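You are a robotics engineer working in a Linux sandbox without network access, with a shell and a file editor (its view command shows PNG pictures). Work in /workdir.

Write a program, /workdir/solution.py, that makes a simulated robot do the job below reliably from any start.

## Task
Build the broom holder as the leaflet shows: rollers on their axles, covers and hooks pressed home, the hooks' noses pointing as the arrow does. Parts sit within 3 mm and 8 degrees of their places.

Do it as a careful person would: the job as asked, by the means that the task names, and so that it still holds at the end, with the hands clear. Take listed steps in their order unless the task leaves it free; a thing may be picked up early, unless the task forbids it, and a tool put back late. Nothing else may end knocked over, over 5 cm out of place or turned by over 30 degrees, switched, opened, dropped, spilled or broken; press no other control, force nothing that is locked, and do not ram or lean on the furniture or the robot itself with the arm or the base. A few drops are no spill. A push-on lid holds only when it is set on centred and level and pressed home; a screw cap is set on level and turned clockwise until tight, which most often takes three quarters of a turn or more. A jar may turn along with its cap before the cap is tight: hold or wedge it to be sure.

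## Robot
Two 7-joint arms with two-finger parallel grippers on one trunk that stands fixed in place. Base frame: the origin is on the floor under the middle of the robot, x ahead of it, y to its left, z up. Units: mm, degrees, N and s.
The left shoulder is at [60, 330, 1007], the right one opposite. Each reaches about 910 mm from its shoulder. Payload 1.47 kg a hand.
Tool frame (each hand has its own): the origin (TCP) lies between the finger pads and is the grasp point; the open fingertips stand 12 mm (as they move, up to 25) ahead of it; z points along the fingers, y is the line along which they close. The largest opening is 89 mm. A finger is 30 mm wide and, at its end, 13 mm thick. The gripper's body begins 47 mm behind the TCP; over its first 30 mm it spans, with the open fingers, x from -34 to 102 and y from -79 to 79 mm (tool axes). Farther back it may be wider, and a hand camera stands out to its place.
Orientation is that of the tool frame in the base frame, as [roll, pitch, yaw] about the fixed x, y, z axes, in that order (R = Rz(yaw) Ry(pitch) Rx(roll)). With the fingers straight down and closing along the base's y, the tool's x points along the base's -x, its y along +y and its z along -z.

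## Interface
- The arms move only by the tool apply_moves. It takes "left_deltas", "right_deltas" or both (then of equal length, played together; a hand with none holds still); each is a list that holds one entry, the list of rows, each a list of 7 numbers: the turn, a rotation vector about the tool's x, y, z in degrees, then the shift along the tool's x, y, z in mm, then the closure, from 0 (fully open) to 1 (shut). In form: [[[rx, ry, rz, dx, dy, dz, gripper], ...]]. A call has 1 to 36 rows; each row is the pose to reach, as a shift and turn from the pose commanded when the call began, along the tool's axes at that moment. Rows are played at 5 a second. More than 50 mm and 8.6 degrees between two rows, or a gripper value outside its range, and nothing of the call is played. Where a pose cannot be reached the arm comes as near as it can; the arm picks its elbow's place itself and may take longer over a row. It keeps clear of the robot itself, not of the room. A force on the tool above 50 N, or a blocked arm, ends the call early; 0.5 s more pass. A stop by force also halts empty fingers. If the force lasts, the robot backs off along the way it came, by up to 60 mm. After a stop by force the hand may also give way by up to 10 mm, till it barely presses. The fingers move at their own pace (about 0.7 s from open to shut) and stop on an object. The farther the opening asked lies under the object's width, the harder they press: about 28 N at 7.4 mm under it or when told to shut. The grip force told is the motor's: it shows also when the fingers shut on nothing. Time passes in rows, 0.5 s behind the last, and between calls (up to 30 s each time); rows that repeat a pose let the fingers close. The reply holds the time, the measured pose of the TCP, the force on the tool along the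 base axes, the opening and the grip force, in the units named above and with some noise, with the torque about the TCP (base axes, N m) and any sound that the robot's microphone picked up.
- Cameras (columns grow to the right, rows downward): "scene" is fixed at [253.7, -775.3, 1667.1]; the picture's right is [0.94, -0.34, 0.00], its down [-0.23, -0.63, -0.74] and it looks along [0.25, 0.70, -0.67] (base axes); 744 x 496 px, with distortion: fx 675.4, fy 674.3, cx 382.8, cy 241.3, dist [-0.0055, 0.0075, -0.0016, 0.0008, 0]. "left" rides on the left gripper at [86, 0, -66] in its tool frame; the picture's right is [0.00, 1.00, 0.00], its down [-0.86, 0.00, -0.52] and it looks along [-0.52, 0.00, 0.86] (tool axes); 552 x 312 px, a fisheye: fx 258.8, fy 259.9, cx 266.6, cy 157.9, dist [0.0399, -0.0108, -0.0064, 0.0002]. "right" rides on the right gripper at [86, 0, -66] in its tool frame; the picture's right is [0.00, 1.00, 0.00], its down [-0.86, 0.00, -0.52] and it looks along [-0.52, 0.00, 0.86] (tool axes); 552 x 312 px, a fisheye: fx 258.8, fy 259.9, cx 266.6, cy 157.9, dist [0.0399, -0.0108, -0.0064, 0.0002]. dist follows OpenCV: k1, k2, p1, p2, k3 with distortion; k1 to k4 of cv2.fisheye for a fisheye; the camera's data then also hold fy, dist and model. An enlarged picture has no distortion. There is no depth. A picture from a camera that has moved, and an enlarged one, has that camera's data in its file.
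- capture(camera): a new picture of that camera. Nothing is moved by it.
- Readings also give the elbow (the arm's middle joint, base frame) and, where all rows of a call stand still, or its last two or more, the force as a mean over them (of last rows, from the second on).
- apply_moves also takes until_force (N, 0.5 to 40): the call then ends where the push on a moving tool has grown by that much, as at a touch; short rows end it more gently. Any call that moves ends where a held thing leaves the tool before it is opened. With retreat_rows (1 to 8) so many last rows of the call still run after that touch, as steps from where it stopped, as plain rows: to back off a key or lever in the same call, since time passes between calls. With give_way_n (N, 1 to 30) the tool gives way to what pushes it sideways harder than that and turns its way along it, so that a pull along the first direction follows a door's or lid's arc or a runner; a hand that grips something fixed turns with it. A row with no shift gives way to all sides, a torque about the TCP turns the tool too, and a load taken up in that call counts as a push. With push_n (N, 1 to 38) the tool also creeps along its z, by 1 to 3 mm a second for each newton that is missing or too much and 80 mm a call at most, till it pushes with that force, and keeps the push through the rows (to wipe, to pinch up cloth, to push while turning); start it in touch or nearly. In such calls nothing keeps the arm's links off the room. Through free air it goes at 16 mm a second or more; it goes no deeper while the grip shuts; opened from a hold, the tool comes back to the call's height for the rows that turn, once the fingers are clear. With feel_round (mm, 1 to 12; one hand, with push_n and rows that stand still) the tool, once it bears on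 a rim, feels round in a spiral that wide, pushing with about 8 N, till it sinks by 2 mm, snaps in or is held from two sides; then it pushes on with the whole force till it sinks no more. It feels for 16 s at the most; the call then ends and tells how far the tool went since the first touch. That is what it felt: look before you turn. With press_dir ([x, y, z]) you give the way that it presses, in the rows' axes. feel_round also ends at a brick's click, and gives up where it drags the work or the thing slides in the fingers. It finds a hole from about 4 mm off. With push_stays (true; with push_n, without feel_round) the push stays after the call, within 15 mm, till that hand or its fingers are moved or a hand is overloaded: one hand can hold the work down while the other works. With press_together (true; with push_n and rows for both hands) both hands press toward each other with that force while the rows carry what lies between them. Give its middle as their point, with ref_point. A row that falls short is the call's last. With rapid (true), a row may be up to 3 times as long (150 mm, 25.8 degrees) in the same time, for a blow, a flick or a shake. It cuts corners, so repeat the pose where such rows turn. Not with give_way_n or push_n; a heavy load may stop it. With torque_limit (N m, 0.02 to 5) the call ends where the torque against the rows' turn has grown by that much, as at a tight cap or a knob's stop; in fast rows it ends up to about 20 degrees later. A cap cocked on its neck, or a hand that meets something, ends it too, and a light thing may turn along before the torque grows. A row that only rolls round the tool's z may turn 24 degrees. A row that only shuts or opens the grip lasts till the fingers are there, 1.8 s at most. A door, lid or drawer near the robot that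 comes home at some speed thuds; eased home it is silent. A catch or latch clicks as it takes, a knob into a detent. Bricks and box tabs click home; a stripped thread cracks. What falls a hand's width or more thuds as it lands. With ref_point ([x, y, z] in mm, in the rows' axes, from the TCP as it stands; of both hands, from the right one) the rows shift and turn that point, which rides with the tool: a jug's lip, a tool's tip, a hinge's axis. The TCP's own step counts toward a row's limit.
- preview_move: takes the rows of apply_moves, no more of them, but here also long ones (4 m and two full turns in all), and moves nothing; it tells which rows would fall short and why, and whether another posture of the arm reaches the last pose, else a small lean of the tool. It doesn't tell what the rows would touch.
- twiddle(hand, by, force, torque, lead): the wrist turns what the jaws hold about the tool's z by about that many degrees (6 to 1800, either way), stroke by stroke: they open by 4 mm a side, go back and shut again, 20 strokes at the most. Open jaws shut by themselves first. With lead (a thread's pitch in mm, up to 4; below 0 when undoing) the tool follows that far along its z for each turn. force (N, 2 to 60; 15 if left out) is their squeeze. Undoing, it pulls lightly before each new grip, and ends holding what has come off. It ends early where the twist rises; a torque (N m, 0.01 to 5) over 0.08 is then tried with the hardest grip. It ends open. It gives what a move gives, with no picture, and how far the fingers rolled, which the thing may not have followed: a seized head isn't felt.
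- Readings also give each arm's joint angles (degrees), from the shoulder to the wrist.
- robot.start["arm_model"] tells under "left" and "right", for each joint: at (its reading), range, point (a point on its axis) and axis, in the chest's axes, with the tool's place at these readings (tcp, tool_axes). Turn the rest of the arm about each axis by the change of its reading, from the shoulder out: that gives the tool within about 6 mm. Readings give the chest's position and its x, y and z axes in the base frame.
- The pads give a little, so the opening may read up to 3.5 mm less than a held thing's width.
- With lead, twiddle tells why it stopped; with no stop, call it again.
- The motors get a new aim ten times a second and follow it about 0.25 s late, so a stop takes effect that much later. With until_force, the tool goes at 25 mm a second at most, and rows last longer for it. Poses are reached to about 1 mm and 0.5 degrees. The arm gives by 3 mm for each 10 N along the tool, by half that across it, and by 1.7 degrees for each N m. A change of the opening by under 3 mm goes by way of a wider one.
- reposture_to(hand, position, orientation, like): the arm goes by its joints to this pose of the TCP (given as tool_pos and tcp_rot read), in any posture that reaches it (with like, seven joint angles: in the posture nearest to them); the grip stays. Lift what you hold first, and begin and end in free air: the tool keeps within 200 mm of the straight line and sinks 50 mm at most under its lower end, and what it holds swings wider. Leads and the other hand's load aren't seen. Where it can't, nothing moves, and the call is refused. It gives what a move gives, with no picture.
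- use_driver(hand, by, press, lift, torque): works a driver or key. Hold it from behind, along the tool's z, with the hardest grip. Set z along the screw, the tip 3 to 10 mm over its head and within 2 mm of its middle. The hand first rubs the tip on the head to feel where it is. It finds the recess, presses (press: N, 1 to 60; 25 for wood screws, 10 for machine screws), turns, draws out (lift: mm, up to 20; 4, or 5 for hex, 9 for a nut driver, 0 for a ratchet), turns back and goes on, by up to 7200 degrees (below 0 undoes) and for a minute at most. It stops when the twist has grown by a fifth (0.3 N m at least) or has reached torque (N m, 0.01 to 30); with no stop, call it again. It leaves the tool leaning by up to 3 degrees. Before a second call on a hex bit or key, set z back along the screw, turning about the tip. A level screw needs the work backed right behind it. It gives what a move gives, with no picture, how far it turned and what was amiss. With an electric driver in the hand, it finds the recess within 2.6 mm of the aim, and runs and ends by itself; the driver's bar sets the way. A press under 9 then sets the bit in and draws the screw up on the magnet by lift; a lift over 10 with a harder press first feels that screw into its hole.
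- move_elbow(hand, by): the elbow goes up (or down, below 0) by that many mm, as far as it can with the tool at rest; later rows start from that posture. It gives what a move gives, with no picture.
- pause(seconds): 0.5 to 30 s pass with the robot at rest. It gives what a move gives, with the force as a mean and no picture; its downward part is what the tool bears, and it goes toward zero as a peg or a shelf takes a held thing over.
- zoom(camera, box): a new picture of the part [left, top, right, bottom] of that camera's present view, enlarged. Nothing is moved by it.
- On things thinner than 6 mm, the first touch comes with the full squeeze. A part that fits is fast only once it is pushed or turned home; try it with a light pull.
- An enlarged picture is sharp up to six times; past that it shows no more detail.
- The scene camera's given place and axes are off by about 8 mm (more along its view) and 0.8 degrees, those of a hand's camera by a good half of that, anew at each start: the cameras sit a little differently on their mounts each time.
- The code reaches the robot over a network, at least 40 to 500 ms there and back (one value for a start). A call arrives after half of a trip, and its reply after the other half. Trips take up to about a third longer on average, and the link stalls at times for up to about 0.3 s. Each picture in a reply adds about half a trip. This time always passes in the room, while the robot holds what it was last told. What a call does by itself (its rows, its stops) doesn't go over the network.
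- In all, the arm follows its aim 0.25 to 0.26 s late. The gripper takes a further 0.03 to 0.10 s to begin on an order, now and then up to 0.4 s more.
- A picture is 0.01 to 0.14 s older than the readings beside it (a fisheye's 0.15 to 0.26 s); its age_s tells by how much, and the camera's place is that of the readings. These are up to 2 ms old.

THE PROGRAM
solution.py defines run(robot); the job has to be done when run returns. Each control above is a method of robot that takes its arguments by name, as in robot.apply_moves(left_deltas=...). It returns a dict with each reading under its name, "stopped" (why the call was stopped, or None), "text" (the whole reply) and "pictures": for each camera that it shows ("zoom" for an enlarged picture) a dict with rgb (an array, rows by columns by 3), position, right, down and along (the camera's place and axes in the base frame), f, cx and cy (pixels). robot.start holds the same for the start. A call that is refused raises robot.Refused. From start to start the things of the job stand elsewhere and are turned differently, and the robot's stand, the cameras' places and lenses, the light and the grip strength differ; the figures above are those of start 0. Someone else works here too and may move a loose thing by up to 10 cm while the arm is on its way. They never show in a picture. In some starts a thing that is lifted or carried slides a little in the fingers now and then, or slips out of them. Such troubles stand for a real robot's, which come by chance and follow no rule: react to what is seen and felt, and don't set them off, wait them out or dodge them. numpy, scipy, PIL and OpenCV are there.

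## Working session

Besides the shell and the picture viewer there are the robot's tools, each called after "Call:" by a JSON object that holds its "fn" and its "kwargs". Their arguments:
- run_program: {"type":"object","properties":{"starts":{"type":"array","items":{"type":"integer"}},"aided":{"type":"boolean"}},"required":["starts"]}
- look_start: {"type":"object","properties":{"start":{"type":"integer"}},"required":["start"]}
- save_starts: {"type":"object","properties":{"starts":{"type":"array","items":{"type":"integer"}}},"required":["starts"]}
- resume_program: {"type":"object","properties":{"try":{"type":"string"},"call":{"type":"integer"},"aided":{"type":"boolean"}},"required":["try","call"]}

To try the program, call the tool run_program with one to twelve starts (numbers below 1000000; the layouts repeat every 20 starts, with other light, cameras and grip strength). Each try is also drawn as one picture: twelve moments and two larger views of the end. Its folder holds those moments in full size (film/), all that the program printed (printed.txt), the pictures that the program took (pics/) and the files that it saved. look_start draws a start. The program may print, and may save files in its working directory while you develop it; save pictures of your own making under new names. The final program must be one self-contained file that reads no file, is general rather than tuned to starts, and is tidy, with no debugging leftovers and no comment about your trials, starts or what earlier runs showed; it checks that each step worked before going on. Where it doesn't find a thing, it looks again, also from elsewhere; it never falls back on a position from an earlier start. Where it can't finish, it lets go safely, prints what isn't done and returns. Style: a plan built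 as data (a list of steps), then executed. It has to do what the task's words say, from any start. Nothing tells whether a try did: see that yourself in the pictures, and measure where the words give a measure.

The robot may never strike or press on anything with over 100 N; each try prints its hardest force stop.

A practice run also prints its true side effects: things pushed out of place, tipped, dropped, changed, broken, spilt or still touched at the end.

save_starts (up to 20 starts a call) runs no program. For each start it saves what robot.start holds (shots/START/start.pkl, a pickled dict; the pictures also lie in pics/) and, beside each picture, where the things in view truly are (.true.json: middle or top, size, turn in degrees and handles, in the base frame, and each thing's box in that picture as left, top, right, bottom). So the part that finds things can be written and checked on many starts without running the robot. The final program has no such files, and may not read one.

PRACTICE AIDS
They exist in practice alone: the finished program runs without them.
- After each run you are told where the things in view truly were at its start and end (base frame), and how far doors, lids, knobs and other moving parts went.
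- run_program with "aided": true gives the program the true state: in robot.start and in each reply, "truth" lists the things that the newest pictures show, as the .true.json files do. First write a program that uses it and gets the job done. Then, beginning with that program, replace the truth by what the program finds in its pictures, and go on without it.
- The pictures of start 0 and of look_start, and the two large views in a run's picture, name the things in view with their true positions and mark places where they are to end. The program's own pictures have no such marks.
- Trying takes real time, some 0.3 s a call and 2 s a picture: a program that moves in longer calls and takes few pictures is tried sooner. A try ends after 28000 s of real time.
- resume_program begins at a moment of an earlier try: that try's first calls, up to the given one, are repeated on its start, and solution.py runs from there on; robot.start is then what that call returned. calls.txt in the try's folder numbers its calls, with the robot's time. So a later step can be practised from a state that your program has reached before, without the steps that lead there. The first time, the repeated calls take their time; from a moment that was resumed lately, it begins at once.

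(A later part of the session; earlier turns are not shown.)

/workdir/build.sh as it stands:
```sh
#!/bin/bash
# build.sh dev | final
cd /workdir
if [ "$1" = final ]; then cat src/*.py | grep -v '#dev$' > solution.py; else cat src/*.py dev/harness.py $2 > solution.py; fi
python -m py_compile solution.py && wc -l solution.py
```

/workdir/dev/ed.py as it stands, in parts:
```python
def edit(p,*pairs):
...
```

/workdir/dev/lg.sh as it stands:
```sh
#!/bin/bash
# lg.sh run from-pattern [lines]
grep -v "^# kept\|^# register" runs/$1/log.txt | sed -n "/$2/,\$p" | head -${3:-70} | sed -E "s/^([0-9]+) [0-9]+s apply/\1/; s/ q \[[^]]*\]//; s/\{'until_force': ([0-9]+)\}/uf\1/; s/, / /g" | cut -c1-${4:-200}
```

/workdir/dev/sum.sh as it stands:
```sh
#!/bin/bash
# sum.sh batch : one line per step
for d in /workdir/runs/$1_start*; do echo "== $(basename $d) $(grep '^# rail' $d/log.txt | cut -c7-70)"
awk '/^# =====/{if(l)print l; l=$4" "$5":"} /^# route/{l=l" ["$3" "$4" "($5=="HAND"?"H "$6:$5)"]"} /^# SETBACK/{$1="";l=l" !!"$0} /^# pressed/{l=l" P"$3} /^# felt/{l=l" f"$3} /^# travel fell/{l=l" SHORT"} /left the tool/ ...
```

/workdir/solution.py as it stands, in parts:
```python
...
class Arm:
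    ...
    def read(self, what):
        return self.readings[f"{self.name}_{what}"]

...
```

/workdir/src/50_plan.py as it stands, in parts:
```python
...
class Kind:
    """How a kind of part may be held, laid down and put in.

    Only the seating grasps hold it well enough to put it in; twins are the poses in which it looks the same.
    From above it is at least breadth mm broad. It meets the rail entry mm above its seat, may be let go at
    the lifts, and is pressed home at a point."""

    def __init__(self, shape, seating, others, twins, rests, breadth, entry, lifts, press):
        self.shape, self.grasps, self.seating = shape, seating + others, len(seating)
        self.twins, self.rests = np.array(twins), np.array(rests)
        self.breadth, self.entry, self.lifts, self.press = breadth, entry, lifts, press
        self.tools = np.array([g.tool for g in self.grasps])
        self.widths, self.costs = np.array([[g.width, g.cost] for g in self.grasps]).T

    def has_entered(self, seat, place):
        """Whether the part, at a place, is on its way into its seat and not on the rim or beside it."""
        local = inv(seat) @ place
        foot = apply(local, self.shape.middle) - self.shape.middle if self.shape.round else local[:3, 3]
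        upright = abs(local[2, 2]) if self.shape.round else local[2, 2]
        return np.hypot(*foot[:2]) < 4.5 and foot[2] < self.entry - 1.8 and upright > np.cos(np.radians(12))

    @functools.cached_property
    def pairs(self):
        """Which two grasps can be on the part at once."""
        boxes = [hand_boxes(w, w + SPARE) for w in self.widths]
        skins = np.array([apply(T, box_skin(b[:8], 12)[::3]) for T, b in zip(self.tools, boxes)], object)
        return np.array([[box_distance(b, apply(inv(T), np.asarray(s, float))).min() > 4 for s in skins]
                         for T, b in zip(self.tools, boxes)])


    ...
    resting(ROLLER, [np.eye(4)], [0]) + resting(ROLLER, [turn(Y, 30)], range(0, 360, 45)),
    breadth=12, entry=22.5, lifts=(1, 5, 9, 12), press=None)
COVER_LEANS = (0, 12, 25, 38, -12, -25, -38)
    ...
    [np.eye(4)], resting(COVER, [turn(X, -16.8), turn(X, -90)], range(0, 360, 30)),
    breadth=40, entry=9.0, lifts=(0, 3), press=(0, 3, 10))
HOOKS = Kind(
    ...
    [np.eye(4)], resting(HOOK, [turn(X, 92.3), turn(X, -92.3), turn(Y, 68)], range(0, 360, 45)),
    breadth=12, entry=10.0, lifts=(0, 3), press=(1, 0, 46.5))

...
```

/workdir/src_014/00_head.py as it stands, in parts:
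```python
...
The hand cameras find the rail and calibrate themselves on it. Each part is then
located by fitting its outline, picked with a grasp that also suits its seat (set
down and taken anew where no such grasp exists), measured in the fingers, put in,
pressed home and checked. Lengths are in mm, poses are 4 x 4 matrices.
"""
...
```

```bash
cd /workdir; for r in runs/01[457]_*; do awk -v r=$r '/=====/{k=$0} /put_in|felt/{ if (k ~ /roller/) print r, $0}' $r/log.txt; done | cut -c1-150
```

```text
runs/014_start16 # put_in [0.5 0.5 7. ]
runs/014_start16 # put_in [ 0.1 -0.1  6.1]
runs/014_start4 # put_in [0.6 1.2 6.8]
runs/014_start4 # put_in [-1.2  0.7  5.9]
runs/014_start5 # put_in [-0.2  0.4  7.7]
runs/014_start5 # put_in [0.  0.5 6.7]
runs/015_start10 # put_in [-0.7  0.3  8. ]
runs/015_start10 # put_in [-1.3 -0.1  8. ]
runs/015_start11 # put_in [ 0.1 -0.   7. ]
runs/015_start11 # put_in [ 0.3 -0.1  8. ]
runs/015_start13 # put_in [0.4 0.5 7. ]
runs/015_start13 # put_in [ 1.  -0.2  6.2]
runs/015_start14 # put_in [-0.5  0.4  6.7]
runs/015_start14 # put_in [0.6 0.  6.5]
runs/015_start16 # put_in [0.3 1.  7.1]
runs/015_start16 # put_in [-0.1  0.2  7.2]
runs/015_start19 # put_in [ 0.7 -0.1  7.3]
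runs/015_start19 # put_in [-0.3  0.   7.3]
runs/015_start6 # put_in [-0.6 -0.5  7.5]
runs/015_start6 # put_in [ 0.1 -0.1  5.9]
runs/015_start7 # put_in [-0.  -0.   6.3]
runs/015_start7 # put_in [0.1 0.  6.2]
runs/017_start100 # put_in [0.2 0.2 7.4]
runs/017_start100 # put_in [-0.3  0.6  7.1]
runs/017_start101 # put_in [ 0.4 -0.1 19.7]
runs/017_start101 # put_in [ 0.1  0.2 20.8]
runs/017_start101 # felt 0 [0.2 1.  4.8]
runs/017_start101 # put_in [-0.2  0.7  9.8]
runs/017_start102 # put_in [-0.2  0.   7.4]
runs/017_start102 # put_in [-0.   0.1 19.4]
runs/017_start103 # put_in [ 0.  -0.1  7.2]
runs/017_start103 # put_in [0.2 1.  6.8]
runs/017_start108 # put_in [ 0.   0.5 17. ]
runs/017_start108 # put_in [0.  0.2 6.8]
runs/017_start108 # put_in [ 0.5  0.2 10.8]
runs/017_start109 # put_in [ 0.3 -0.9 10.1]
runs/017_start109 # put_in [ 1.3 -0.8 11.2]
runs/017_start117 # put_in [0.2 0.3 6.6]
runs/017_start117 # put_in [-0.4  0.5  6.6]
runs/017_start118 # put_in [-0.1 -0.   6.6]
runs/017_start118 # put_in [-0.4  0.1  7.4]
```

```bash
cd /workdir; dev/lg.sh 017_start118 "===== the right hook" 260 200 | grep -E "^#|stopped|heard" | cut -c1-220; dev/sum.sh 017 | tail -1
```

```text
# ===== the right hook pressed home
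# examine hook [ 598.9 -200.7  771. ] sup 0.92 miss 0 at [ 596.9 -206.   769.1] tilt 92 | err [-0.1  0.   0.1] true tilt 92
# route 5.9 r:68 HAND l:4 seat lean 2/15 z 772
# take sup 0.95 miss 0 at [ 597.  -206.   769.2] tilt 92 moved 0.17
# gripped 13.9 14
# load 3 sup 0.41 miss 0 at [620.6  61.8 846.4] tilt 40 change [ 0.8  0.4  3.4  1.2  5.3 -1.5] | err [ 0.6 -3.2  1.4] true tilt 53
# SETBACK the part is not seen well in the fingers
390 r 17 uf3 p [598.1 -31.9 800.2] F [0.0 -0.7 0.8] w 13.9 stopped in row 11 (right hand): the force on the tool changed by as much as was asked; the commanded pose now lies on the row's line as far a
# seat sup 0.03 miss 0 at [669.7  -4.  792.2] tilt 6 [ 0.1 -1.7 -4.5 -5.3 -3.   0.2] | err [76.7 42.  23.2] true tilt 92
# survey [('green' [(-103.0 -164.0 18)]) ('orange' [])]
# examine hook [590.9 -41.3 770.1] sup 0.79 miss 0 at [593.4 -45.8 769.5] tilt 91 | err [0.4 0.2 0.5] true tilt 92
# route 5.2 l:83 HAND r:16 seat lean 3/28 z 772
# take sup 0.00 miss 0 at [593.4 -45.8 769.5] tilt 91 moved 0.0
# SETBACK the part is no longer where it was
# seat sup 0.09 miss 0 at [674.5   0.5 794.6] tilt 28 [ -5.2  -0.4   3.4 -16.4  22.3  -4.7] | err [36.5 73.5 25.6] true tilt 92
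# survey [('green' [(-59.0 -192.0 19)]) ('orange' [])]
# examine hook [631.4 -72.9 770.7] sup 0.89 miss 0 at [637.6 -73.1 769.1] tilt 91 | err [-0.4 -0.1  0.1] true tilt 92
# route 21.6 r:w54  FETCH lean 0
# take sup 0.94 miss 0 at [637.4 -73.1 769.1] tilt 91 moved 0.19
# gripped 54.2 54
465 r 17 uf3 p [595.0 -46.5 789.8] F [-0.9 0.1 -0.4] w 54.2 stopped in row 14 (right hand): the force on the tool changed by as much as was asked; the commanded pose now lies on the row's line as far 
# examine hook [589.2 -49.2 771.6] sup 0.88 miss 0 at [594.7 -45.3 769.1] tilt 92 | err [-0.3 -0.3  0.1] true tilt 92
# route 4.4 l:83 HAND r:16 seat lean 2/28 z 772
# take sup 0.97 miss 0 at [594.8 -45.6 769. ] tilt 92 moved 0.37
# gripped 14.0 14
# load 3 sup 0.87 miss 0 at [621.3  59.7 848.1] tilt 74 change [-0.5 -0.2  0.2  0.  -0.1 -0.6] | err [ 0.3 -0.3  0.1] true tilt 74
# way right 1.0 50 0
# take sup 0.92 miss 0 at [621.2  59.5 848.2] tilt 74 moved 0.26
# gripped 12.5 12
# load 3 sup 0.74 miss 0 at [671.3  -5.  819.9] tilt 1 change [ 0.2  0.2 -0.4  0.4  1.3 -0. ] | err [-0.7  0.   0.9] true tilt 0
505 r 9 uf6 p [665.5 -4.0 837.0] F [-0.7 0.5 0.4] w 12.5 stopped in row 7 (right hand): the force on the tool changed by as much as was asked; the commanded pose now lies on the row's line as far alon
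# put_in [-0.4  0.6  5.5]
# felt 1 [ 0.4 -0.4 -3.2]
# seat sup 0.85 miss 0 at [672.3  -4.3 796.2] tilt 1 [ 1.   0.3 -0.2 -0.3  0.8 -1.6] | err [ 0.3 -0.3  0.2] true tilt 1
right hook: [5.9 r:68 H l:4] !! SETBACK the part is not seen well in the fingers repos s0.03/t92 [5.2 l:83 H r:16] !! SETBACK the part is no longer where it was repos s0.09/t92 [21.6 r:w54 FETCH] [4.4 l:83 H r:16] f1 s0.85/t1
```

```bash
cd /workdir; cat src/25_parts.py; cat src/15_hand.py; cat src/20_rail.py
```

```text
# ---------------------------------------------------------------- finding parts

Fit = namedtuple("Fit", "shape pose support")    # support: the share of its outline that the pictures bear out
REACHES = (4, 3, 2, 1.2, 1.2)                    # how far from the outline each round of a fit looks for edges
FAR_REACHES = (6, *REACHES)


def soft_mask(view, colour, centre):
    """How surely each pixel shows a part of that colour, judged against the surroundings of centre."""
    tint, scale = view.map(colour), view.scale(centre)
    around = sample(tint, view.project(centre) + scale * grid(*[np.arange(-40, 41, 2.0)] * 2))
    peak = np.percentile(around, 97)
    level = np.clip((peak + max(np.median(around), 0.2)) / 2, *{"green": (0.5, 0.75), "orange": (0.6, 1.05)}[colour])
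    return np.clip((tint - level) / 0.3 + 0.5, 0, 1)


def contrast(shape, rotations, middles, views, masks, gap):
    """For each pose, how much more of the part's colour lies just inside its outline than outside."""
    total = np.zeros(middles.shape[:2])
    for view, mask in zip(views, masks):
        camera = view.pose
        entry = np.argmax((unit(middles[:, 0] - camera[:3, 3])[:, None] @ rotations)[:, 0] @ shape.DIRECTIONS.T, 1)
        ring = (shape.rings[entry] - shape.middle) @ rotations.transpose(0, 2, 1) + middles[:, :1]
        normals = shape.ring_normals[entry] @ rotations.transpose(0, 2, 1)
        pixels = view.project(middles)
        offsets = (pixels - pixels[:, :1])[:, :, None].astype(np.float32)
        inner, outer = (sample(mask, view.project(ring + side * gap * normals).astype(np.float32)[:, None] + offsets)
                        for side in (-1, 1))
        total += (inner - 0.8 * outer - 0.2).mean(2) * shape.ring_lengths[entry, None] ** 0.5
    return total / len(views)


def guesses(shape, views, masks, centre, ground, spread):
    """The few most promising poses of a part that rests near centre."""
    blurred = [cv2.GaussianBlur(m, (0, 0), 1.5 * v.scale(centre)) for v, m in zip(views, masks)]
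    rotations = shape.attitudes
    below = -((shape.vertices - shape.middle) @ rotations[:, 2].T).min(0)
    offsets = grid(*[np.arange(-spread, spread + 1, 5.0)] * 2, [0])
    middles = np.r_[centre[:2], ground] + offsets + below[:, None, None] * Z
    scores = contrast(shape, rotations, middles, views, blurred, 2.5)
    top = np.argsort(-scores.max(1))[:40]
    rotations, middles = rotations[top], middles[top, scores[top].argmax(1)]
    rng = np.random.default_rng(0)
    sharp = [cv2.GaussianBlur(m, (0, 0), 0.6 * v.scale(centre)) for v, m in zip(views, masks)]
    for k, size in enumerate(0.84 ** np.arange(14)):
        steps = rng.normal(size=(len(rotations), 30, 6)) * size * [2.5, 2.5, 4, 0.15, 0.15, 0.15]
        steps[:, 0] = 0
        trials = Rotation.from_rotvec(steps[..., 3:].reshape(-1, 3)).as_matrix() @ np.repeat(rotations, 30, 0)
        places = (middles[:, None] + steps[..., :3]).reshape(-1, 1, 3)
        scores = contrast(shape, trials, places, views, blurred if k < 6 else sharp, 2.5 if k < 6 else 1.2)
        scores = scores.reshape(-1, 30)
        rank = np.argsort(-scores.max(1))[:max(12, 40 - 4 * k)]
        best = (scores.argmax(1) + 30 * np.arange(len(scores)))[rank]
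        rotations, middles = trials[best], places[best, 0]
    poses = []
    for R, middle in zip(rotations, middles):
        T = pose(R, middle - R @ shape.middle)
        if all(apart(shape, T, other) > 5 for other in poses):
            poses.append(T)
    return poses[:3]


def apart(shape, A, B):
    """The farthest that a point of the part moves from pose A to pose B."""
    if shape.round:
        tilt = angle(A[:3, 2], B[:3, 2])
        return np.linalg.norm(apply(A, shape.middle) - apply(B, shape.middle)) + min(tilt, 180 - tilt) / 4
    return np.linalg.norm(apply(A, shape.vertices) - apply(B, shape.vertices), axis=1).max()


def find_edges(shape, T, view, bench, reach):
    """Outline points, their normals, the edge found along each normal, and its strength."""
    scale = view.scale(apply(T, shape.middle))
    points, normals = outline(shape.pieces, lambda p: view.project(apply(T, p)), 1.5 * scale)
    pixels = view.project(apply(T, points))
    keep = view.holds(pixels, 4) & ~view.hides(apply(T, points)) & ~bench.hides(view.pose[:3, 3], apply(T, points))
    points, normals, pixels = points[keep], normals[keep], pixels[keep]
    pitch = max(0.5, 0.12 * scale)
    side, half = max(3, int(1.2 * scale / pitch)), max(3, int(reach * scale / pitch))
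    at = np.arange(-half - side, half + side + 1) * pitch
    lines = pixels[:, None] + at[:, None] * normals[:, None]
    sums = np.cumsum(np.clip(sample(view.map(shape.colour), lines), 0.1, 1.3), 1)
    inner, outer = (sums[:, side:-side] - sums[:, :-2 * side]) / side, (sums[:, 2 * side:] - sums[:, side:-side]) / side
    colours = np.sqrt(sample(view.map("colours"), lines))
    sharp = np.linalg.norm(colours[:, side + 2:len(at) - side + 2] - colours[:, side - 2:-side - 2], axis=2)
    strength = np.clip(inner - outer, 0, 0.6) * np.clip((inner - 0.3) / 0.3, 0, 1) * np.sqrt(sharp)
    at = at[side:-side]
    ranked = strength * np.exp(-0.3 * (at / at[-1]) ** 2)
    weights = np.maximum(ranked - 0.8 * ranked.max(1, keepdims=True), 0) + 1e-9
    weights *= np.abs(np.arange(len(at)) - ranked.argmax(1)[:, None]) < 4
    offset = weights @ at / weights.sum(1)
    return points, normals, pixels + offset[:, None] * normals, np.minimum(strength.max(1) / 0.2, 1)


def refine(shape, T, views, bench, slack=(30, 30, 30, 40, 40, 40), frame=None, reaches=REACHES):
    """Fits the part's outline to the pictures' edges; slack is how far it may stray along frame's axes."""
    if not views:
        return Fit(shape, T, 0.0)
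    frame = pose(place=apply(T, shape.middle)) if frame is None else frame
    local, x = inv(frame) @ T, np.zeros(6)
    for reach in reaches:
        found = [find_edges(shape, frame @ nudge(x) @ local, view, bench, reach) for view in views]
        cameras = [view.pose for view in views]
        scales = [view.scale(apply(T, shape.middle)) for view in views]
        strength = np.concatenate([f[3] for f in found])

        def misses(step):
            P = frame @ nudge(step) @ local
            return np.concatenate([np.sum((v.project(apply(P, f[0]), c) - f[2]) * f[1], 1) / s
                                   for v, c, s, f in zip(views, cameras, scales, found)])

        miss = misses(x)
        J = np.array([misses(x + 0.01 * d) - miss for d in np.eye(6)]).T / 0.01
        step, stiffness = np.zeros(6), np.diag(1 / np.square(slack))
        for _ in range(4):
            w = strength ** 2 / (1 + ((miss + J @ step) / (0.25 * reach)) ** 2) / 0.6 ** 2
            step = -np.linalg.solve(J.T * w @ J + stiffness, J.T @ (w * miss) + stiffness @ x)
        x = x + step
    if len(strength) < 20:
        return Fit(shape, T, 0.0)
    return Fit(shape, frame @ nudge(x) @ local, np.mean(strength * np.exp(-(misses(x) / 0.8) ** 2)))


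# ---------------------------------------------------------------- the hand's shape

FULL_OPENING = 89.0
BODY = np.array([[(-34, -53, -150), (34, 53, -45)],         # housing
                 [(-57, -18, -119), (-34, 18, -79)],        # box on its back
                 [(72, -16, -100), (102, 16, -63)],         # camera
                 [(34, -16, -125), (111, 16, -76)],         # the camera's bracket
                 [(-45, -52, -300), (45, 52, -150)]], float)


def fingertips(opening):
    """How far the fingertips stand ahead of the TCP; they swing forward as they close."""
    return np.sqrt(54.7 ** 2 - (opening / 2 - 9.5) ** 2) - 29.7


def hand_boxes(width, opening):
    """The hand as boxes in the tool's frame, fingers first, these anywhere from width to opening apart."""
    tip, back, inner, outer = fingertips(width), fingertips(opening), width / 2, opening / 2
    side = np.array([[(-15, inner, back - 38), (15, outer + 13, tip)],
                     [(-16, inner + 2, back - 62), (16, outer + 22, tip - 38)],
                     [(-10, inner + 10, back - 95), (10, outer + 44, tip - 58)]])
    other = np.sort(side * [1, -1, 1], axis=1)
    return np.concatenate([side[:1], other[:1], side[1:], other[1:], BODY])


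def box_skin(boxes, pitch):
    points = []
    for low, high in boxes:
        cells = grid(*[np.linspace(a, b, int(np.ceil((b - a) / pitch)) + 1) for a, b in zip(low, high)])
        points.append(cells[np.any((cells == low) | (cells == high), axis=1)])
    return np.vstack(points)


def box_distance(boxes, points):
    beyond = np.abs(points[..., None, :] - boxes.mean(1)) - (boxes[:, 1] - boxes[:, 0]) / 2
    return np.linalg.norm(np.maximum(beyond, 0), axis=-1).min(-1)


def boxes_hide(boxes, eye, points):
    """Whether the straight lines from eye to the points pass through a box."""
    way = (points - eye)[..., None, None, :]
    crossings = (boxes - eye) / np.where(np.abs(way) < 1e-9, 1e-9, way)
    enter, leave = crossings.min(-2).max(-1), crossings.max(-2).min(-1)
    return np.any((enter < leave) & (enter > 0.15) & (enter < 1), axis=-1)


# ---------------------------------------------------------------- pictures

CAMERA_MOUNT = shift(86, 0, -66) @ turn(Y, -31.1) @ turn(Z, 90)


class View:
    """An enlarged picture of a hand camera; hands are the poses and boxes of its own hand and the other."""

    def __init__(self, picture, arm, hands):
        self.rgb, self.f = picture["rgb"], picture["f"]
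        self.centre = np.array([picture["cx"], picture["cy"]])
        self.arm, self.hands, self.tool, self.maps = arm, hands, hands[0][0], {}

    @property
    def pose(self):
        return self.tool @ self.arm.mount

    def project(self, points, camera=None):
        camera = self.pose if camera is None else camera
        p = (np.asarray(points) - camera[:3, 3]) @ camera[:3, :3]
        return p[..., :2] / np.maximum(p[..., 2:], 1) * self.f + self.centre

    def ray(self, pixels):
        p = (np.asarray(pixels, float) - self.centre) / self.f
        return unit(np.concatenate([p, np.ones_like(p[..., :1])], -1) @ self.pose[:3, :3].T)

    def scale(self, point):
        """Pixels for each mm at that point."""
        camera = self.pose
        return self.f / max((point - camera[:3, 3]) @ camera[:3, 2], 1)

    def holds(self, pixels, border=2):
        size = np.array(self.rgb.shape[1::-1])
        return np.all((pixels > border) & (pixels < size - 1 - border), -1)

    def hides(self, points):
        """Whether a hand is in the way."""
        eye = self.pose[:3, 3]
        return np.any([boxes_hide(boxes, apply(inv(T), eye), apply(inv(T), points)) for T, boxes in self.hands], 0)

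    def clear(self, pixels):
        """Whether these pixels are in the picture and look past the hands."""
        if "clear" not in self.maps:
            rays = self.ray(grid(*[np.arange(0, max(self.rgb.shape) + 8, 8.0)] * 2)[:, ::-1])
            free = ~self.hides(self.pose[:3, 3] + 400 * rays)
            self.maps["clear"] = cv2.erode(np.float32(free).reshape(int(len(free) ** 0.5), -1), np.ones((3, 3)))
        return self.holds(pixels) & (sample(self.maps["clear"], pixels / 8) > 0.5)

    def map(self, name):
        if name not in self.maps:
            r, g, b = cv2.split(cv2.GaussianBlur(self.rgb.astype(np.float32), (0, 0), 0.6))
            self.maps[name] = MAPS[name](r, g, b)
            if name == "orange":    # bridges the glare on a roller's ribs
                kernel = cv2.getStructuringElement(cv2.MORPH_ELLIPSE, (2 * int(self.f / 120) + 1,) * 2)
                self.maps[name] = cv2.morphologyEx(self.maps[name], cv2.MORPH_CLOSE, kernel)
        return self.maps[name]


def slopes(r, g, b):
    grey = (r + g + b) / 24
    return cv2.merge([cv2.Sobel(grey, cv2.CV_32F, 1, 0), cv2.Sobel(grey, cv2.CV_32F, 0, 1)])


MAPS = {
    "slopes": slopes,
    "colours": lambda r, g, b: cv2.merge([r, g, b]),
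    "wood": lambda r, g, b: np.clip((r - b) / (r + b + 10) / 0.12 - 0.4, 0, 1) * (r > 0.97 * g),
    "grey": lambda r, g, b: np.clip(2 - np.ptp([r, g, b], axis=0) / (g + 10) / 0.2, 0, 1),
    "green": lambda r, g, b: (2 * g - r - b) / (g + 8),
    "orange": lambda r, g, b: 2.6 * (r - g) / (r + 35),
}
LEVELS = {"green": 0.6, "orange": 0.8}


# ---------------------------------------------------------------- finding the rail

def ring_edges(radius, z):
    a = np.radians(np.arange(0, 360, 12))
    return np.c_[radius * np.cos(a), radius * np.sin(a), 0 * a + z, -np.sin(a), np.cos(a), 0 * a]


def polygon_edges(corners, z, count=8):
    corners = np.c_[corners, np.full(len(corners), z)]
    return np.array([np.r_[a + u * (b - a), unit(b - a)] for a, b in zip(corners, np.roll(corners, -1, 0))
                     for u in np.linspace(0.15, 0.85, count)])


def square_edges(half, z):
    return polygon_edges(half * np.array([[1, 1], [-1, 1], [-1, -1], [1, -1]]), z)


# The rail's frame lies on the board under its middle, with x along the arrow.
# A mark is a point of the rail and the edges round it (places and directions).
Mark = namedtuple("Mark", "point edges")
TUBE_EDGES = np.vstack([ring_edges(5.7, 0), ring_edges(4.4, 0), ring_edges(3.2, -1.3)])
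SQUARE_EDGES = np.vstack([square_edges(8.1, 0), square_edges(5.4, 0), square_edges(4.15, -1.3)])
MARKS = ([Mark(np.array([x, y, 32.0]), TUBE_EDGES) for y in (33, -99) for x in (22, -6)]
         + [Mark(np.array([-26.0, y, 19.8]), SQUARE_EDGES) for y in (124, 0, -124)]
         + [Mark(np.array([24.3, 0.2, 8.3]), polygon_edges([[8.3, 0], [-4.3, 9.2], [-4.3, -9.2]], 0, 20))])
Sighting = namedtuple("Sighting", "view point pixel score")
RAIL_SLACK, MOUNT_SLACK = (30, 30, 30, 0.1, 0.1, 10), (4, 4, 4, 0.4, 0.4, 0.4)


def match_strip(views, height, yaws):
    """How well a grey strip of the rail's size amid wood is seen at a height, and its pose."""
    xs, ys = np.arange(300, 1000, 2.0), np.arange(-600, 600, 2.0)
    points = grid(xs, ys, [height + 12])
    sums, count = np.zeros((2, len(points)), np.float32), np.full(len(points), 1e-3, np.float32)
    for view in views:
        pixels = view.project(points)
        seen = view.clear(pixels)
        sums += [sample(view.map(name), pixels) * seen for name in ("wood", "grey")]
        count += seen
    wood, grey = (sums / count).reshape(2, len(xs), len(ys))
    cells = grid(*[np.arange(-160, 161, 2.0)] * 2, [0])
    best = (-1, None, None)
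    for yaw in yaws:
        beyond = (np.abs(apply(turn(Z, -yaw), cells)[:, :2]) - [40, 140]).max(1).reshape(161, 161)
        inside, rim = np.float32(beyond < -2), np.float32((beyond > 2) & (beyond < 16))
        match = (cv2.filter2D(grey * (1 - wood), -1, inside / inside.sum(), borderType=cv2.BORDER_CONSTANT)
                 * cv2.filter2D(wood, -1, rim / rim.sum(), borderType=cv2.BORDER_CONSTANT))
        i, j = np.unravel_index(match.argmax(), match.shape)
        if match[i, j] > best[0]:
            best = (match[i, j], yaw, shift(xs[i], ys[j], height) @ turn(Z, yaw))
    return best


def rough_rail(views, near_height):
    """How well the rail is seen in wide pictures, and roughly where."""
    yaw = match_strip(views, near_height, range(-90, 90, 3))[1]
    heights = near_height + np.arange(-90, 91, 10)
    matches = np.array([match_strip(views, height, [yaw])[0] for height in heights])
    height = np.average(heights, weights=np.maximum(matches - matches.max() + 0.1, 0))
    return match_strip(views, height, yaw + np.arange(-3, 4))[::2]


def mark_scores(view, rail, mark, offsets):
    """How well the picture's edges follow a mark's, for each offset in pixels."""
    points = apply(rail, mark.point + mark.edges[:, :3])
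    pixels = view.project(points)
    along = unit(view.project(points + 0.1 * mark.edges[:, 3:] @ rail[:3, :3].T) - pixels).astype(np.float32)
    g = sample(view.map("slopes"), pixels + offsets[:, None])
    across = np.abs(g[..., 0] * along[:, 1] - g[..., 1] * along[:, 0])
    lengthwise = np.abs(g[..., 0] * along[:, 0] + g[..., 1] * along[:, 1])
    return (np.sqrt(across + 1) - np.sqrt(lengthwise + 1)).mean(1)


def sight_marks(view, rail, reach):
    """Finds the marks up to reach mm from where they are expected: first as one pattern, then each."""
    marks = [m for m in MARKS if view.holds(view.project(apply(rail, m.point + m.edges[:, :3]))).all()]
    if not marks:
        return []
    pixels = view.project(apply(rail, [m.point for m in marks]))
    scale = view.scale(apply(rail, np.mean([m.point for m in marks], 0)))
    span = int(reach * scale) + 2
    steps = np.arange(-span, span + 1.0)
    offsets = grid(steps, steps)
    maps = [cv2.dilate(np.minimum(mark_scores(view, rail, m, offsets), 1.5).reshape(len(steps), -1)
                       .astype(np.float32), np.ones((3, 3))) for m in marks]
    arms = pixels - pixels.mean(0)
    best = (-np.inf, None)
    for grow, spin in grid(*[np.linspace(-1, 1, 2 * (span // 4) + 3) * reach / 250] * 2):
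        spread = grow * arms + spin * arms[:, ::-1] * [-1, 1]
        total = sum(sample(m, (offsets + d + span)[:, ::-1]) for m, d in zip(maps, spread))
        if total.max() > best[0]:
            best = (total.max(), offsets[total.argmax()] + spread)
    found = []
    for mark, pixel, offset in zip(marks, pixels, best[1]):
        for width, count in ((max(3, scale), 13), (0.5, 11)):
            near = offset + grid(*[np.linspace(-width, width, count)] * 2)
            scores = mark_scores(view, rail, mark, near)
            offset = near[scores.argmax()]
        if scores.max() > 1.2:
            found.append(Sighting(view, mark.point, pixel + offset, scores.max()))
    return found


def fit_rail(sightings, rail, rail_slack=RAIL_SLACK):
    """The rail's pose and the camera's mount that explain the sightings."""
    tools = np.array([s.view.tool for s in sightings])
    points = np.array([s.point for s in sightings])
    seen = np.array([(s.pixel - s.view.centre) / s.view.f for s in sightings])

    def misses(x):
        cameras = tools @ CAMERA_MOUNT @ nudge(x[6:])
        p = np.einsum("nji,nj->ni", cameras[:, :3, :3], apply(rail @ nudge(x), points) - cameras[:, :3, 3])
        return (p[:, :2] / p[:, 2:] - seen) * 250

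    def residuals(x, soft):
        miss = misses(x) / 0.25
        weight = (1 + np.sum(miss ** 2, 1, keepdims=True) / soft ** 2) ** -0.4
        return np.r_[(miss * weight).ravel(), x / np.r_[rail_slack, MOUNT_SLACK]]

    x = np.zeros(12)
    for soft in (20, 2):
        x = least_squares(residuals, x, args=(soft,), method="lm").x
    return rail @ nudge(x), CAMERA_MOUNT @ nudge(x[6:])
```

```bash
cd /workdir; cp -r src src_017; python - <<'E'
exec(open('/workdir/dev/ed.py').read())
edit('50_plan.py',
('''    From above it is at least breadth mm broad. It meets the rail entry mm above its seat, may be let go at
    the lifts, and is pressed home at a point."""''',
'''    From above it is at least breadth mm broad. It meets the rail entry mm above its seat, is guided from
    guided mm down, may be let go at the lifts, and is pressed home at a point."""'''),
('breadth, entry, lifts, press):','breadth, entry, guided, lifts, press):'),
('self.breadth, self.entry, self.lifts, self.press = breadth, entry, lifts, press','self.breadth, self.entry, self.guided, self.lifts, self.press = breadth, entry, guided, lifts, press'),
('foot[2] < self.entry - 1.8','foot[2] < self.guided'),
('entry=22.5, lifts','entry=22.5, guided=14.5, lifts'),
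('entry=9.0, lifts','entry=9.0, guided=7.2, lifts'),
('entry=10.0, lifts','entry=10.0, guided=8.2, lifts'))
edit('00_head.py',
('''located by fitting its outline, picked with a grasp that also suits its seat (set
down and taken anew where no such grasp exists), measured in the fingers, put in,
pressed home and checked. Lengths are in mm, poses are 4 x 4 matrices.''',
'''located by fitting its outline, picked with a grasp that also suits its seat (handed
to the other arm, or set down and taken anew, where no such grasp exists), measured in
the fingers, put in, pressed home and checked. Lengths are in mm, poses are 4 x 4 matrices.'''))
E
./build.sh final; grep -nE "note\(|keep\(|DEV|truth|#dev|open\(|pickle" solution.py; awk 'length>120' solution.py; python -m pyflakes solution.py 2>&1 | head; cat dev/harness.py | head -80
```

```text
1615 solution.py
python3.13: No module named pyflakes


import pickle, time, traceback
np.set_printoptions(suppress=True, precision=1, linewidth=250, legacy='1.25')
DEV = {}
_log = open('log.txt', 'w'); _state = {'n': 0, 'truth': [], 'k': 0, 't0': time.time()}
def note(*a): print('#', *[round(x, 2) if isinstance(x, float) else x for x in a], file=_log, flush=True)
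def show(f): return f"sup {f.support:.2f} miss 0 at {middle_of(f)} tilt {angle(f.pose[:3,2],Z):.0f}"
def truth(f):
    T = [t for t in _state['truth'] if t['name'].split()[-1] == f.shape.name]
    if not T: return ''
    t = min(T, key=lambda t: np.linalg.norm(middle_of(f) - t['centre']))
    return f"| err {middle_of(f) - t['centre']} true tilt {t['tilt']}"
def tell(r):
    if not r: return None
    def g(h): return h.arm.name[0] + ':' + str(next((i for k in (ROLLERS, COVERS, HOOKS) for i, x in enumerate(k.grasps) if x is h.grasp), 'w%d' % h.grasp.width))
    return f"{r.cost:.1f} {g(r.first)} {'HAND ' + g(r.last) if r.meeting is not None else ''} {'seat' if r.seated else 'FETCH' if r.end is None else 'REST'} lean {angle((r.pick @ r.first.grasp.tool)[:3, 2], -Z):.0f}" + (f"/{angle((r.end @ r.last.grasp.tool)[:3, 2], -Z):.0f} z {r.end[2, 3]:.0f}" if r.end is not None else '')
def keep(name, views, fit):
    _state['k'] += 1; ims = []
    for v in views:
        c3 = middle_of(fit); c = v.project(c3); k = 150 / (45 * v.scale(c3))
        M = np.array([[k, 0, 150 - k * c[0]], [0, k, 150 - k * c[1]]]); im = cv2.warpAffine(np.ascontiguousarray(v.rgb[..., ::-1]), M, (300, 300))
        P, _ = outline(fit.shape.pieces, lambda p: v.project(apply(fit.pose, p)), 1.5 * v.scale(c3)); P = apply(fit.pose, P)
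        for q, h in zip(v.project(P) @ M[:, :2].T + M[:, 2], v.hides(P) | _state['job'].bench.hides(v.pose[:3, 3], P)):
            cv2.circle(im, tuple(int(a) for a in np.round(q * 8)), 6, (255, 255, 0) if h else (255, 0, 255), -1, cv2.LINE_AA, 3)
        ims.append(im)
    cv2.imwrite(f"k{_state['k']:03d}_{name}.jpg", np.hstack(ims))
    b = _state['job'].bench
    pickle.dump(dict(name=name, shape=fit.shape.name, pose=fit.pose, rail=b.rail, loose=b.loose, mounted=[(m.shape.name, m.pose) for m in b.mounted], truth=_state['truth'],
                     views=[dict(call=v.call, f=v.f, centre=v.centre, hands=v.hands, mount=v.arm.mount) for v in views]), open(f"k{_state['k']:03d}_{name}.pkl", 'wb'))
    note('kept', _state['k'])
_View_init = View.__init__
def _vi(s, *a): _View_init(s, *a); s.call = _state['n']
View.__init__ = _vi
_Job_init = Job.__init__
def _ji(s, *a): _Job_init(s, *a); _state['job'] = s
Job.__init__ = _ji
class _Spy:
    def __init__(s, r): s._r = r; s.start = r.start; s.Refused = r.Refused
    def __getattr__(s, name):
        def call(**kw):
            r = getattr(s._r, name)(**kw); _state['n'] += 1
            if r.get('truth') and name in ('zoom', 'capture'): _state['truth'] = r['truth']
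            h = 'left' if 'left_deltas' in kw else 'right' if 'right_deltas' in kw else kw.get('hand')
            if h and name != 'zoom':
                rows = kw.get(h + '_deltas', [[]])[0]
                extra = [l for l in r['text'].split('\n') if l and not l.startswith(('left_', 'right_', 'chest', 'clock', 'left joints', 'right joints'))]
                print(_state['n'], f"{time.time()-_state['t0']:.0f}s", name[:5], h[0], len(rows), {k: v for k, v in kw.items() if 'deltas' not in k} or '', 'p', r[h + '_tool_pos'], 'F', r[h + '_force'], 'w', r[h + '_grip_width'], 'q', [round(a) for a in r[h + '_joint angles']], *[e[:170] for e in extra], file=_log, flush=True)
            return r
        return call
_run = run
def run(robot):
    try: _run(_Spy(robot))
    except Exception:
        note(traceback.format_exc()); print('FAILED', traceback.format_exc()[-300:])
```

Call:
{"fn": "run_program", "kwargs": {"starts": [200,201,202,203,204,205,206,207]}}

```text
start 200: the program ran to its end; ended at 936 s after 415 calls; force stops 0; side effects: none; picture: runs/018_start200/film.png
truly, at the start (base frame, mm): orange roller middle [494.0, 348.0, 773.0], turned -32.0 degrees; orange roller middle [638.0, 200.0, 773.0], turned -74.0 degrees; green roller cover middle [697.0, 250.0, 768.0], turned 17.0 degrees; green roller cover middle [538.0, 423.0, 756.0], turned 177.0 degrees; green hook middle [549.0, -201.0, 769.0], turned -8.0 degrees; green hook middle [674.0, -210.0, 769.0], turned -146.0 degrees; green hook middle [677.0, -253.0, 769.0], turned -72.0 degrees; holder kit board middle [595.0, 20.0, 763.0], turned -90.0 degrees; holder rail middle [640.0, 20.0, 778.0], turned -90.0 degrees
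truly, at the end (base frame, mm): orange roller middle [648.0, 75.0, 781.0], turned -122.0 degrees; orange roller middle [649.0, -58.0, 781.0], turned -92.0 degrees; green roller cover middle [649.0, -67.0, 795.0], turned -90.0 degrees; green roller cover middle [648.0, 65.0, 794.0], turned -90.0 degrees; green hook middle [621.0, 145.0, 797.0], turned -90.0 degrees; green hook middle [622.0, -103.0, 796.0], turned -88.0 degrees; green hook middle [622.0, 20.0, 796.0], turned -91.0 degrees; bell foot middle [732.0, 471.0, 781.0], turned -91.0 degrees; white post middle [735.0, 360.0, 759.0], turned -178.0 degrees
the left hook pressed home: the part is no longer where it was

start 201: the program ran to its end; ended at 1377 s after 578 calls; force stops 0; side effects: none; picture: runs/018_start201/film.png
truly, at the start (base frame, mm): orange roller middle [738.0, 372.0, 773.0], turned -179.0 degrees; orange roller middle [722.0, 286.0, 773.0], turned -119.0 degrees; green roller cover middle [533.0, 287.0, 763.0], turned -68.0 degrees; green roller cover middle [558.0, 417.0, 756.0], turned 146.0 degrees; green hook middle [558.0, -197.0, 769.0], turned 34.0 degrees; green hook middle [614.0, -31.0, 769.0], turned 88.0 degrees; green hook middle [719.0, -315.0, 769.0], turned -123.0 degrees; holder kit board middle [645.0, 20.0, 763.0], turned -90.0 degrees; holder rail middle [690.0, 20.0, 778.0], turned -90.0 degrees; holder leaflet middle [904.0, -171.0, 883.0], turned -88.0 degrees
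truly, at the end (base frame, mm): orange roller middle [698.0, 75.0, 781.0], turned 56.0 degrees; orange roller middle [699.0, -58.0, 781.0], turned 63.0 degrees; green roller cover middle [699.0, -67.0, 794.0], turned -90.0 degrees; green roller cover middle [698.0, 65.0, 794.0], turned -90.0 degrees; green hook middle [671.0, 21.0, 796.0], turned -89.0 degrees; green hook middle [671.0, 145.0, 797.0], turned -91.0 degrees; green hook middle [672.0, -103.0, 796.0], turned -87.0 degrees; bell foot middle [782.0, 471.0, 781.0], turned -91.0 degrees
the left roller on its axle: the part is not in the fingers
the left roller on its axle: the part is not in the fingers
the right cover pressed home: the part is not in the fingers
the middle hook pressed home: the part is not in the fingers
the middle hook pressed home: the part is not in the fingers

start 202: the program ran to its end; ended at 909 s after 399 calls; force stops 0; side effects: none; picture: runs/018_start202/film.png
truly, at the start (base frame, mm): orange roller middle [623.0, 295.0, 773.0], turned 72.0 degrees; orange roller middle [771.0, 260.0, 766.0], turned -103.0 degrees; green roller cover middle [538.0, 464.0, 768.0], turned -148.0 degrees; green roller cover middle [792.0, 353.0, 765.0], turned -55.0 degrees; green hook middle [536.0, 98.0, 769.0], turned -132.0 degrees; green hook middle [738.0, -175.0, 769.0], turned -29.0 degrees; green hook middle [613.0, -67.0, 769.0], turned -133.0 degrees; holder kit board middle [645.0, 120.0, 763.0], turned -90.0 degrees; holder rail middle [690.0, 120.0, 778.0], turned -90.0 degrees; holder leaflet middle [883.0, -67.0, 883.0], turned -88.0 degrees
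truly, at the end (base frame, mm): orange roller middle [698.0, 175.0, 781.0], turned -9.0 degrees; orange roller middle [698.0, 43.0, 781.0], turned 166.0 degrees; green roller cover middle [698.0, 165.0, 795.0], turned -90.0 degrees; green roller cover middle [698.0, 33.0, 794.0], turned -89.0 degrees; green hook middle [670.0, 245.0, 797.0], turned -92.0 degrees; green hook middle [671.0, -3.0, 796.0], turned -88.0 degrees; green hook middle [671.0, 121.0, 797.0], turned -90.0 degrees
the middle hook pressed home: the part is no longer where it was

start 203: the program ran to its end; ended at 952 s after 405 calls; force stops 0; side effects: none; picture: runs/018_start203/film.png
truly, at the start (base frame, mm): orange roller middle [536.0, 133.0, 773.0], turned -20.0 degrees; orange roller middle [523.0, 425.0, 773.0], turned -21.0 degrees; green roller cover middle [644.0, 455.0, 763.0], turned -18.0 degrees; green roller cover middle [553.0, 321.0, 768.0], turned -43.0 degrees; green hook middle [654.0, -285.0, 769.0], turned 67.0 degrees; green hook middle [575.0, -57.0, 771.0], turned -29.0 degrees; green hook middle [512.0, -54.0, 769.0], turned 124.0 degrees; holder kit board middle [595.0, 70.0, 763.0], turned -90.0 degrees; holder rail middle [640.0, 70.0, 778.0], turned -90.0 degrees; holder leaflet middle [838.0, -134.0, 883.0], turned -87.0 degrees
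truly, at the end (base frame, mm): orange roller middle [648.0, -8.0, 781.0], turned -37.0 degrees; orange roller middle [647.0, 124.0, 781.0], turned -145.0 degrees; green roller cover middle [647.0, 114.0, 795.0], turned -89.0 degrees; green roller cover middle [648.0, -18.0, 795.0], turned -89.0 degrees; green hook middle [621.0, -55.0, 796.0], turned -88.0 degrees; green hook middle [620.0, 69.0, 796.0], turned -88.0 degrees; green hook middle [619.0, 193.0, 796.0], turned -90.0 degrees; bell foot middle [732.0, 521.0, 781.0], turned -91.0 degrees; white post middle [735.0, 410.0, 759.0], turned -178.0 degrees
the right roller on its axle: the part is no longer where it was

start 204: the program ran to its end; ended at 869 s after 383 calls; force stops 0; side effects: none; picture: runs/018_start204/film.png
truly, at the start (base frame, mm): orange roller middle [560.0, 335.0, 773.0], turned -158.0 degrees; orange roller middle [559.0, -2.0, 773.0], turned 39.0 degrees; green roller cover middle [683.0, 253.0, 773.0], turned -94.0 degrees; green roller cover middle [525.0, 107.0, 768.0], turned 90.0 degrees; green hook middle [584.0, -361.0, 769.0], turned -43.0 degrees; green hook middle [672.0, -335.0, 769.0], turned 146.0 degrees; green hook middle [526.0, -105.0, 769.0], turned 64.0 degrees; holder kit board middle [595.0, -30.0, 763.0], turned -90.0 degrees; holder rail middle [640.0, -30.0, 778.0], turned -90.0 degrees; white post middle [735.0, 310.0, 759.0], turned -178.0 degrees
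truly, at the end (base frame, mm): orange roller middle [648.0, 24.0, 781.0], turned -115.0 degrees; orange roller middle [649.0, -108.0, 781.0], turned 136.0 degrees; green roller cover middle [648.0, 15.0, 794.0], turned -90.0 degrees; green roller cover middle [648.0, -117.0, 795.0], turned -89.0 degrees; green hook middle [622.0, -154.0, 796.0], turned -87.0 degrees; green hook middle [621.0, -30.0, 796.0], turned -89.0 degrees; green hook middle [620.0, 94.0, 796.0], turned -91.0 degrees; bell foot middle [732.0, 421.0, 781.0], turned -91.0 degrees; white post middle [735.0, 310.0, 759.0], turned -178.0 degrees

start 205: the program ran to its end; ended at 889 s after 370 calls; force stops 0; side effects: none; picture: runs/018_start205/film.png
truly, at the start (base frame, mm): orange roller middle [688.0, 100.0, 773.0], turned -69.0 degrees; orange roller middle [570.0, -40.0, 773.0], turned -23.0 degrees; green roller cover middle [586.0, 241.0, 773.0], turned 104.0 degrees; green roller cover middle [611.0, 113.0, 774.0], turned -56.0 degrees; green hook middle [607.0, -441.0, 769.0], turned -175.0 degrees; green hook middle [661.0, -260.0, 769.0], turned 0.0 degrees; green hook middle [682.0, -307.0, 769.0], turned 22.0 degrees; holder kit board middle [595.0, -80.0, 763.0], turned -90.0 degrees; holder rail middle [640.0, -80.0, 778.0], turned -90.0 degrees
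truly, at the end (base frame, mm): orange roller middle [648.0, -26.0, 781.0], turned 26.0 degrees; orange roller middle [648.0, -158.0, 781.0], turned 57.0 degrees; green roller cover middle [649.0, -167.0, 794.0], turned -91.0 degrees; green roller cover middle [648.0, -35.0, 794.0], turned -89.0 degrees; green hook middle [622.0, -204.0, 796.0], turned -90.0 degrees; green hook middle [621.0, 44.0, 796.0], turned -89.0 degrees; green hook middle [622.0, -80.0, 796.0], turned -91.0 degrees; bell foot middle [732.0, 371.0, 781.0], turned -91.0 degrees

start 206: the program ran to its end; ended at 882 s after 350 calls; force stops 0; side effects: none; picture: runs/018_start206/film.png
truly, at the start (base frame, mm): orange roller middle [708.0, 142.0, 773.0], turned -62.0 degrees; orange roller middle [546.0, -65.0, 773.0], turned -175.0 degrees; green roller cover middle [783.0, 184.0, 756.0], turned 102.0 degrees; green roller cover middle [574.0, 23.0, 768.0], turned 162.0 degrees; green hook middle [625.0, -191.0, 769.0], turned -161.0 degrees; green hook middle [542.0, -151.0, 769.0], turned -151.0 degrees; green hook middle [636.0, -388.0, 769.0], turned 21.0 degrees
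truly, at the end (base frame, mm): orange roller middle [698.0, 25.0, 781.0], turned -78.0 degrees; orange roller middle [699.0, -107.0, 781.0], turned 164.0 degrees; green roller cover middle [698.0, 15.0, 794.0], turned -90.0 degrees; green roller cover middle [699.0, -117.0, 794.0], turned -90.0 degrees; green hook middle [672.0, -29.0, 797.0], turned -90.0 degrees; green hook middle [671.0, 95.0, 796.0], turned -90.0 degrees; green hook middle [674.0, -153.0, 796.0], turned -88.0 degrees; bell foot middle [782.0, 421.0, 781.0], turned -91.0 degrees

start 207: the program ran to its end; ended at 1029 s after 431 calls; force stops 0; side effects: none; picture: runs/018_start207/film.png
truly, at the start (base frame, mm): orange roller middle [638.0, 467.0, 761.0], turned 6.0 degrees; orange roller middle [721.0, 286.0, 762.0], turned -83.0 degrees; green roller cover middle [528.0, 468.0, 756.0], turned 110.0 degrees; green roller cover middle [555.0, 304.0, 768.0], turned 135.0 degrees; green hook middle [515.0, -208.0, 769.0], turned 7.0 degrees; green hook middle [511.0, 59.0, 769.0], turned -65.0 degrees; green hook middle [680.0, -253.0, 769.0], turned -73.0 degrees; holder kit board middle [595.0, 70.0, 763.0], turned -90.0 degrees; holder rail middle [640.0, 70.0, 778.0], turned -90.0 degrees; white post middle [735.0, 410.0, 759.0], turned -178.0 degrees
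truly, at the end (base frame, mm): orange roller middle [648.0, 125.0, 781.0], turned -172.0 degrees; orange roller middle [648.0, -7.0, 781.0], turned -53.0 degrees; green roller cover middle [648.0, -17.0, 795.0], turned -91.0 degrees; green roller cover middle [648.0, 115.0, 795.0], turned -90.0 degrees; green hook middle [621.0, 71.0, 796.0], turned -88.0 degrees; green hook middle [621.0, 195.0, 797.0], turned -92.0 degrees; green hook middle [620.0, -53.0, 797.0], turned -91.0 degrees; bell foot middle [732.0, 521.0, 781.0], turned -91.0 degrees; white post middle [735.0, 410.0, 759.0], turned -178.0 degrees
the left cover pressed home: the left hand does not get through
```

View /workdir/runs/018_start206/film.png

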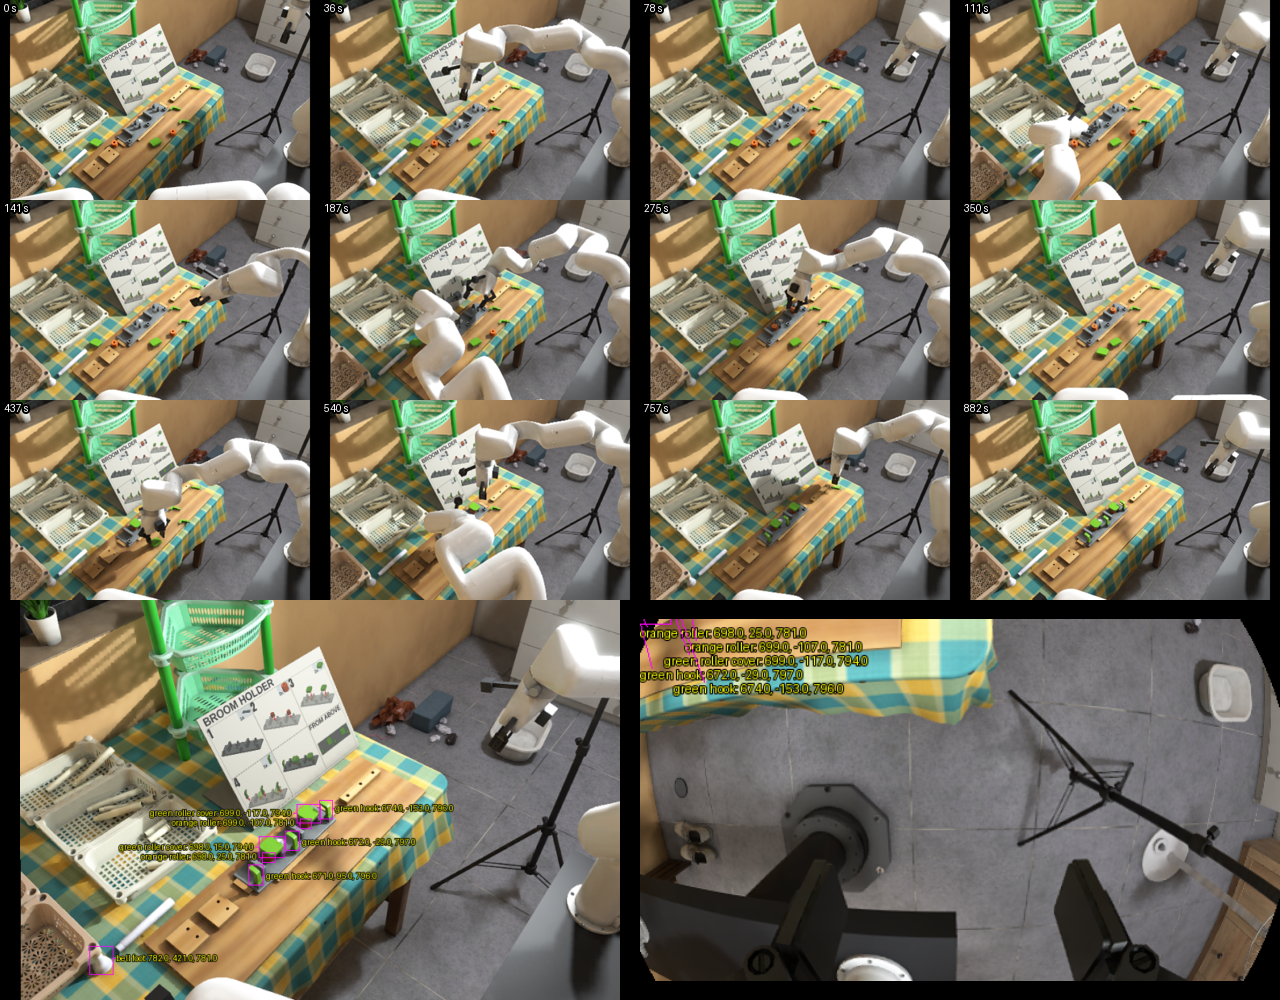

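```bash
cd /workdir; cp solution.py final_018.py; ls runs/018_start201 runs/018_start201/film | head -40; wc runs/018_start201/calls.txt; grep -nE "left the|leaves|slip|heard|thud" runs/018_start201/calls.txt | cut -c1-260 | head -30; sed -n 60,66p runs/018_start201/calls.txt | cut -c1-300
```

```text
runs/018_start201:
calls.txt
film
film.png
pics
printed.txt
solution.py

runs/018_start201/film:
00_0s.png
01_44s.png
02_96s.png
03_145s.png
04_212s.png
05_305s.png
06_487s.png
07_689s.png
08_902s.png
09_1056s.png
10_1239s.png
11_1377s.png
  578  2312 12541 runs/018_start201/calls.txt
60 140.2 s zoom
61 144.5 s apply_moves
62 145.9 s move_elbow
63 149.4 s apply_moves
64 149.6 s zoom
65 153.7 s apply_moves
66 154.1 s zoom
```

```bash
cd /workdir; cat > solution.py <<'E'
def run(robot):
    r = robot.capture(camera="scene")
    for t in r["truth"]:
        print({k: v for k, v in t.items() if k not in ("box",)})
E
tail -3 runs/018_start206/calls.txt
```

```text
348 874.4 s zoom
349 876.8 s apply_moves
350 882.0 s apply_moves
```

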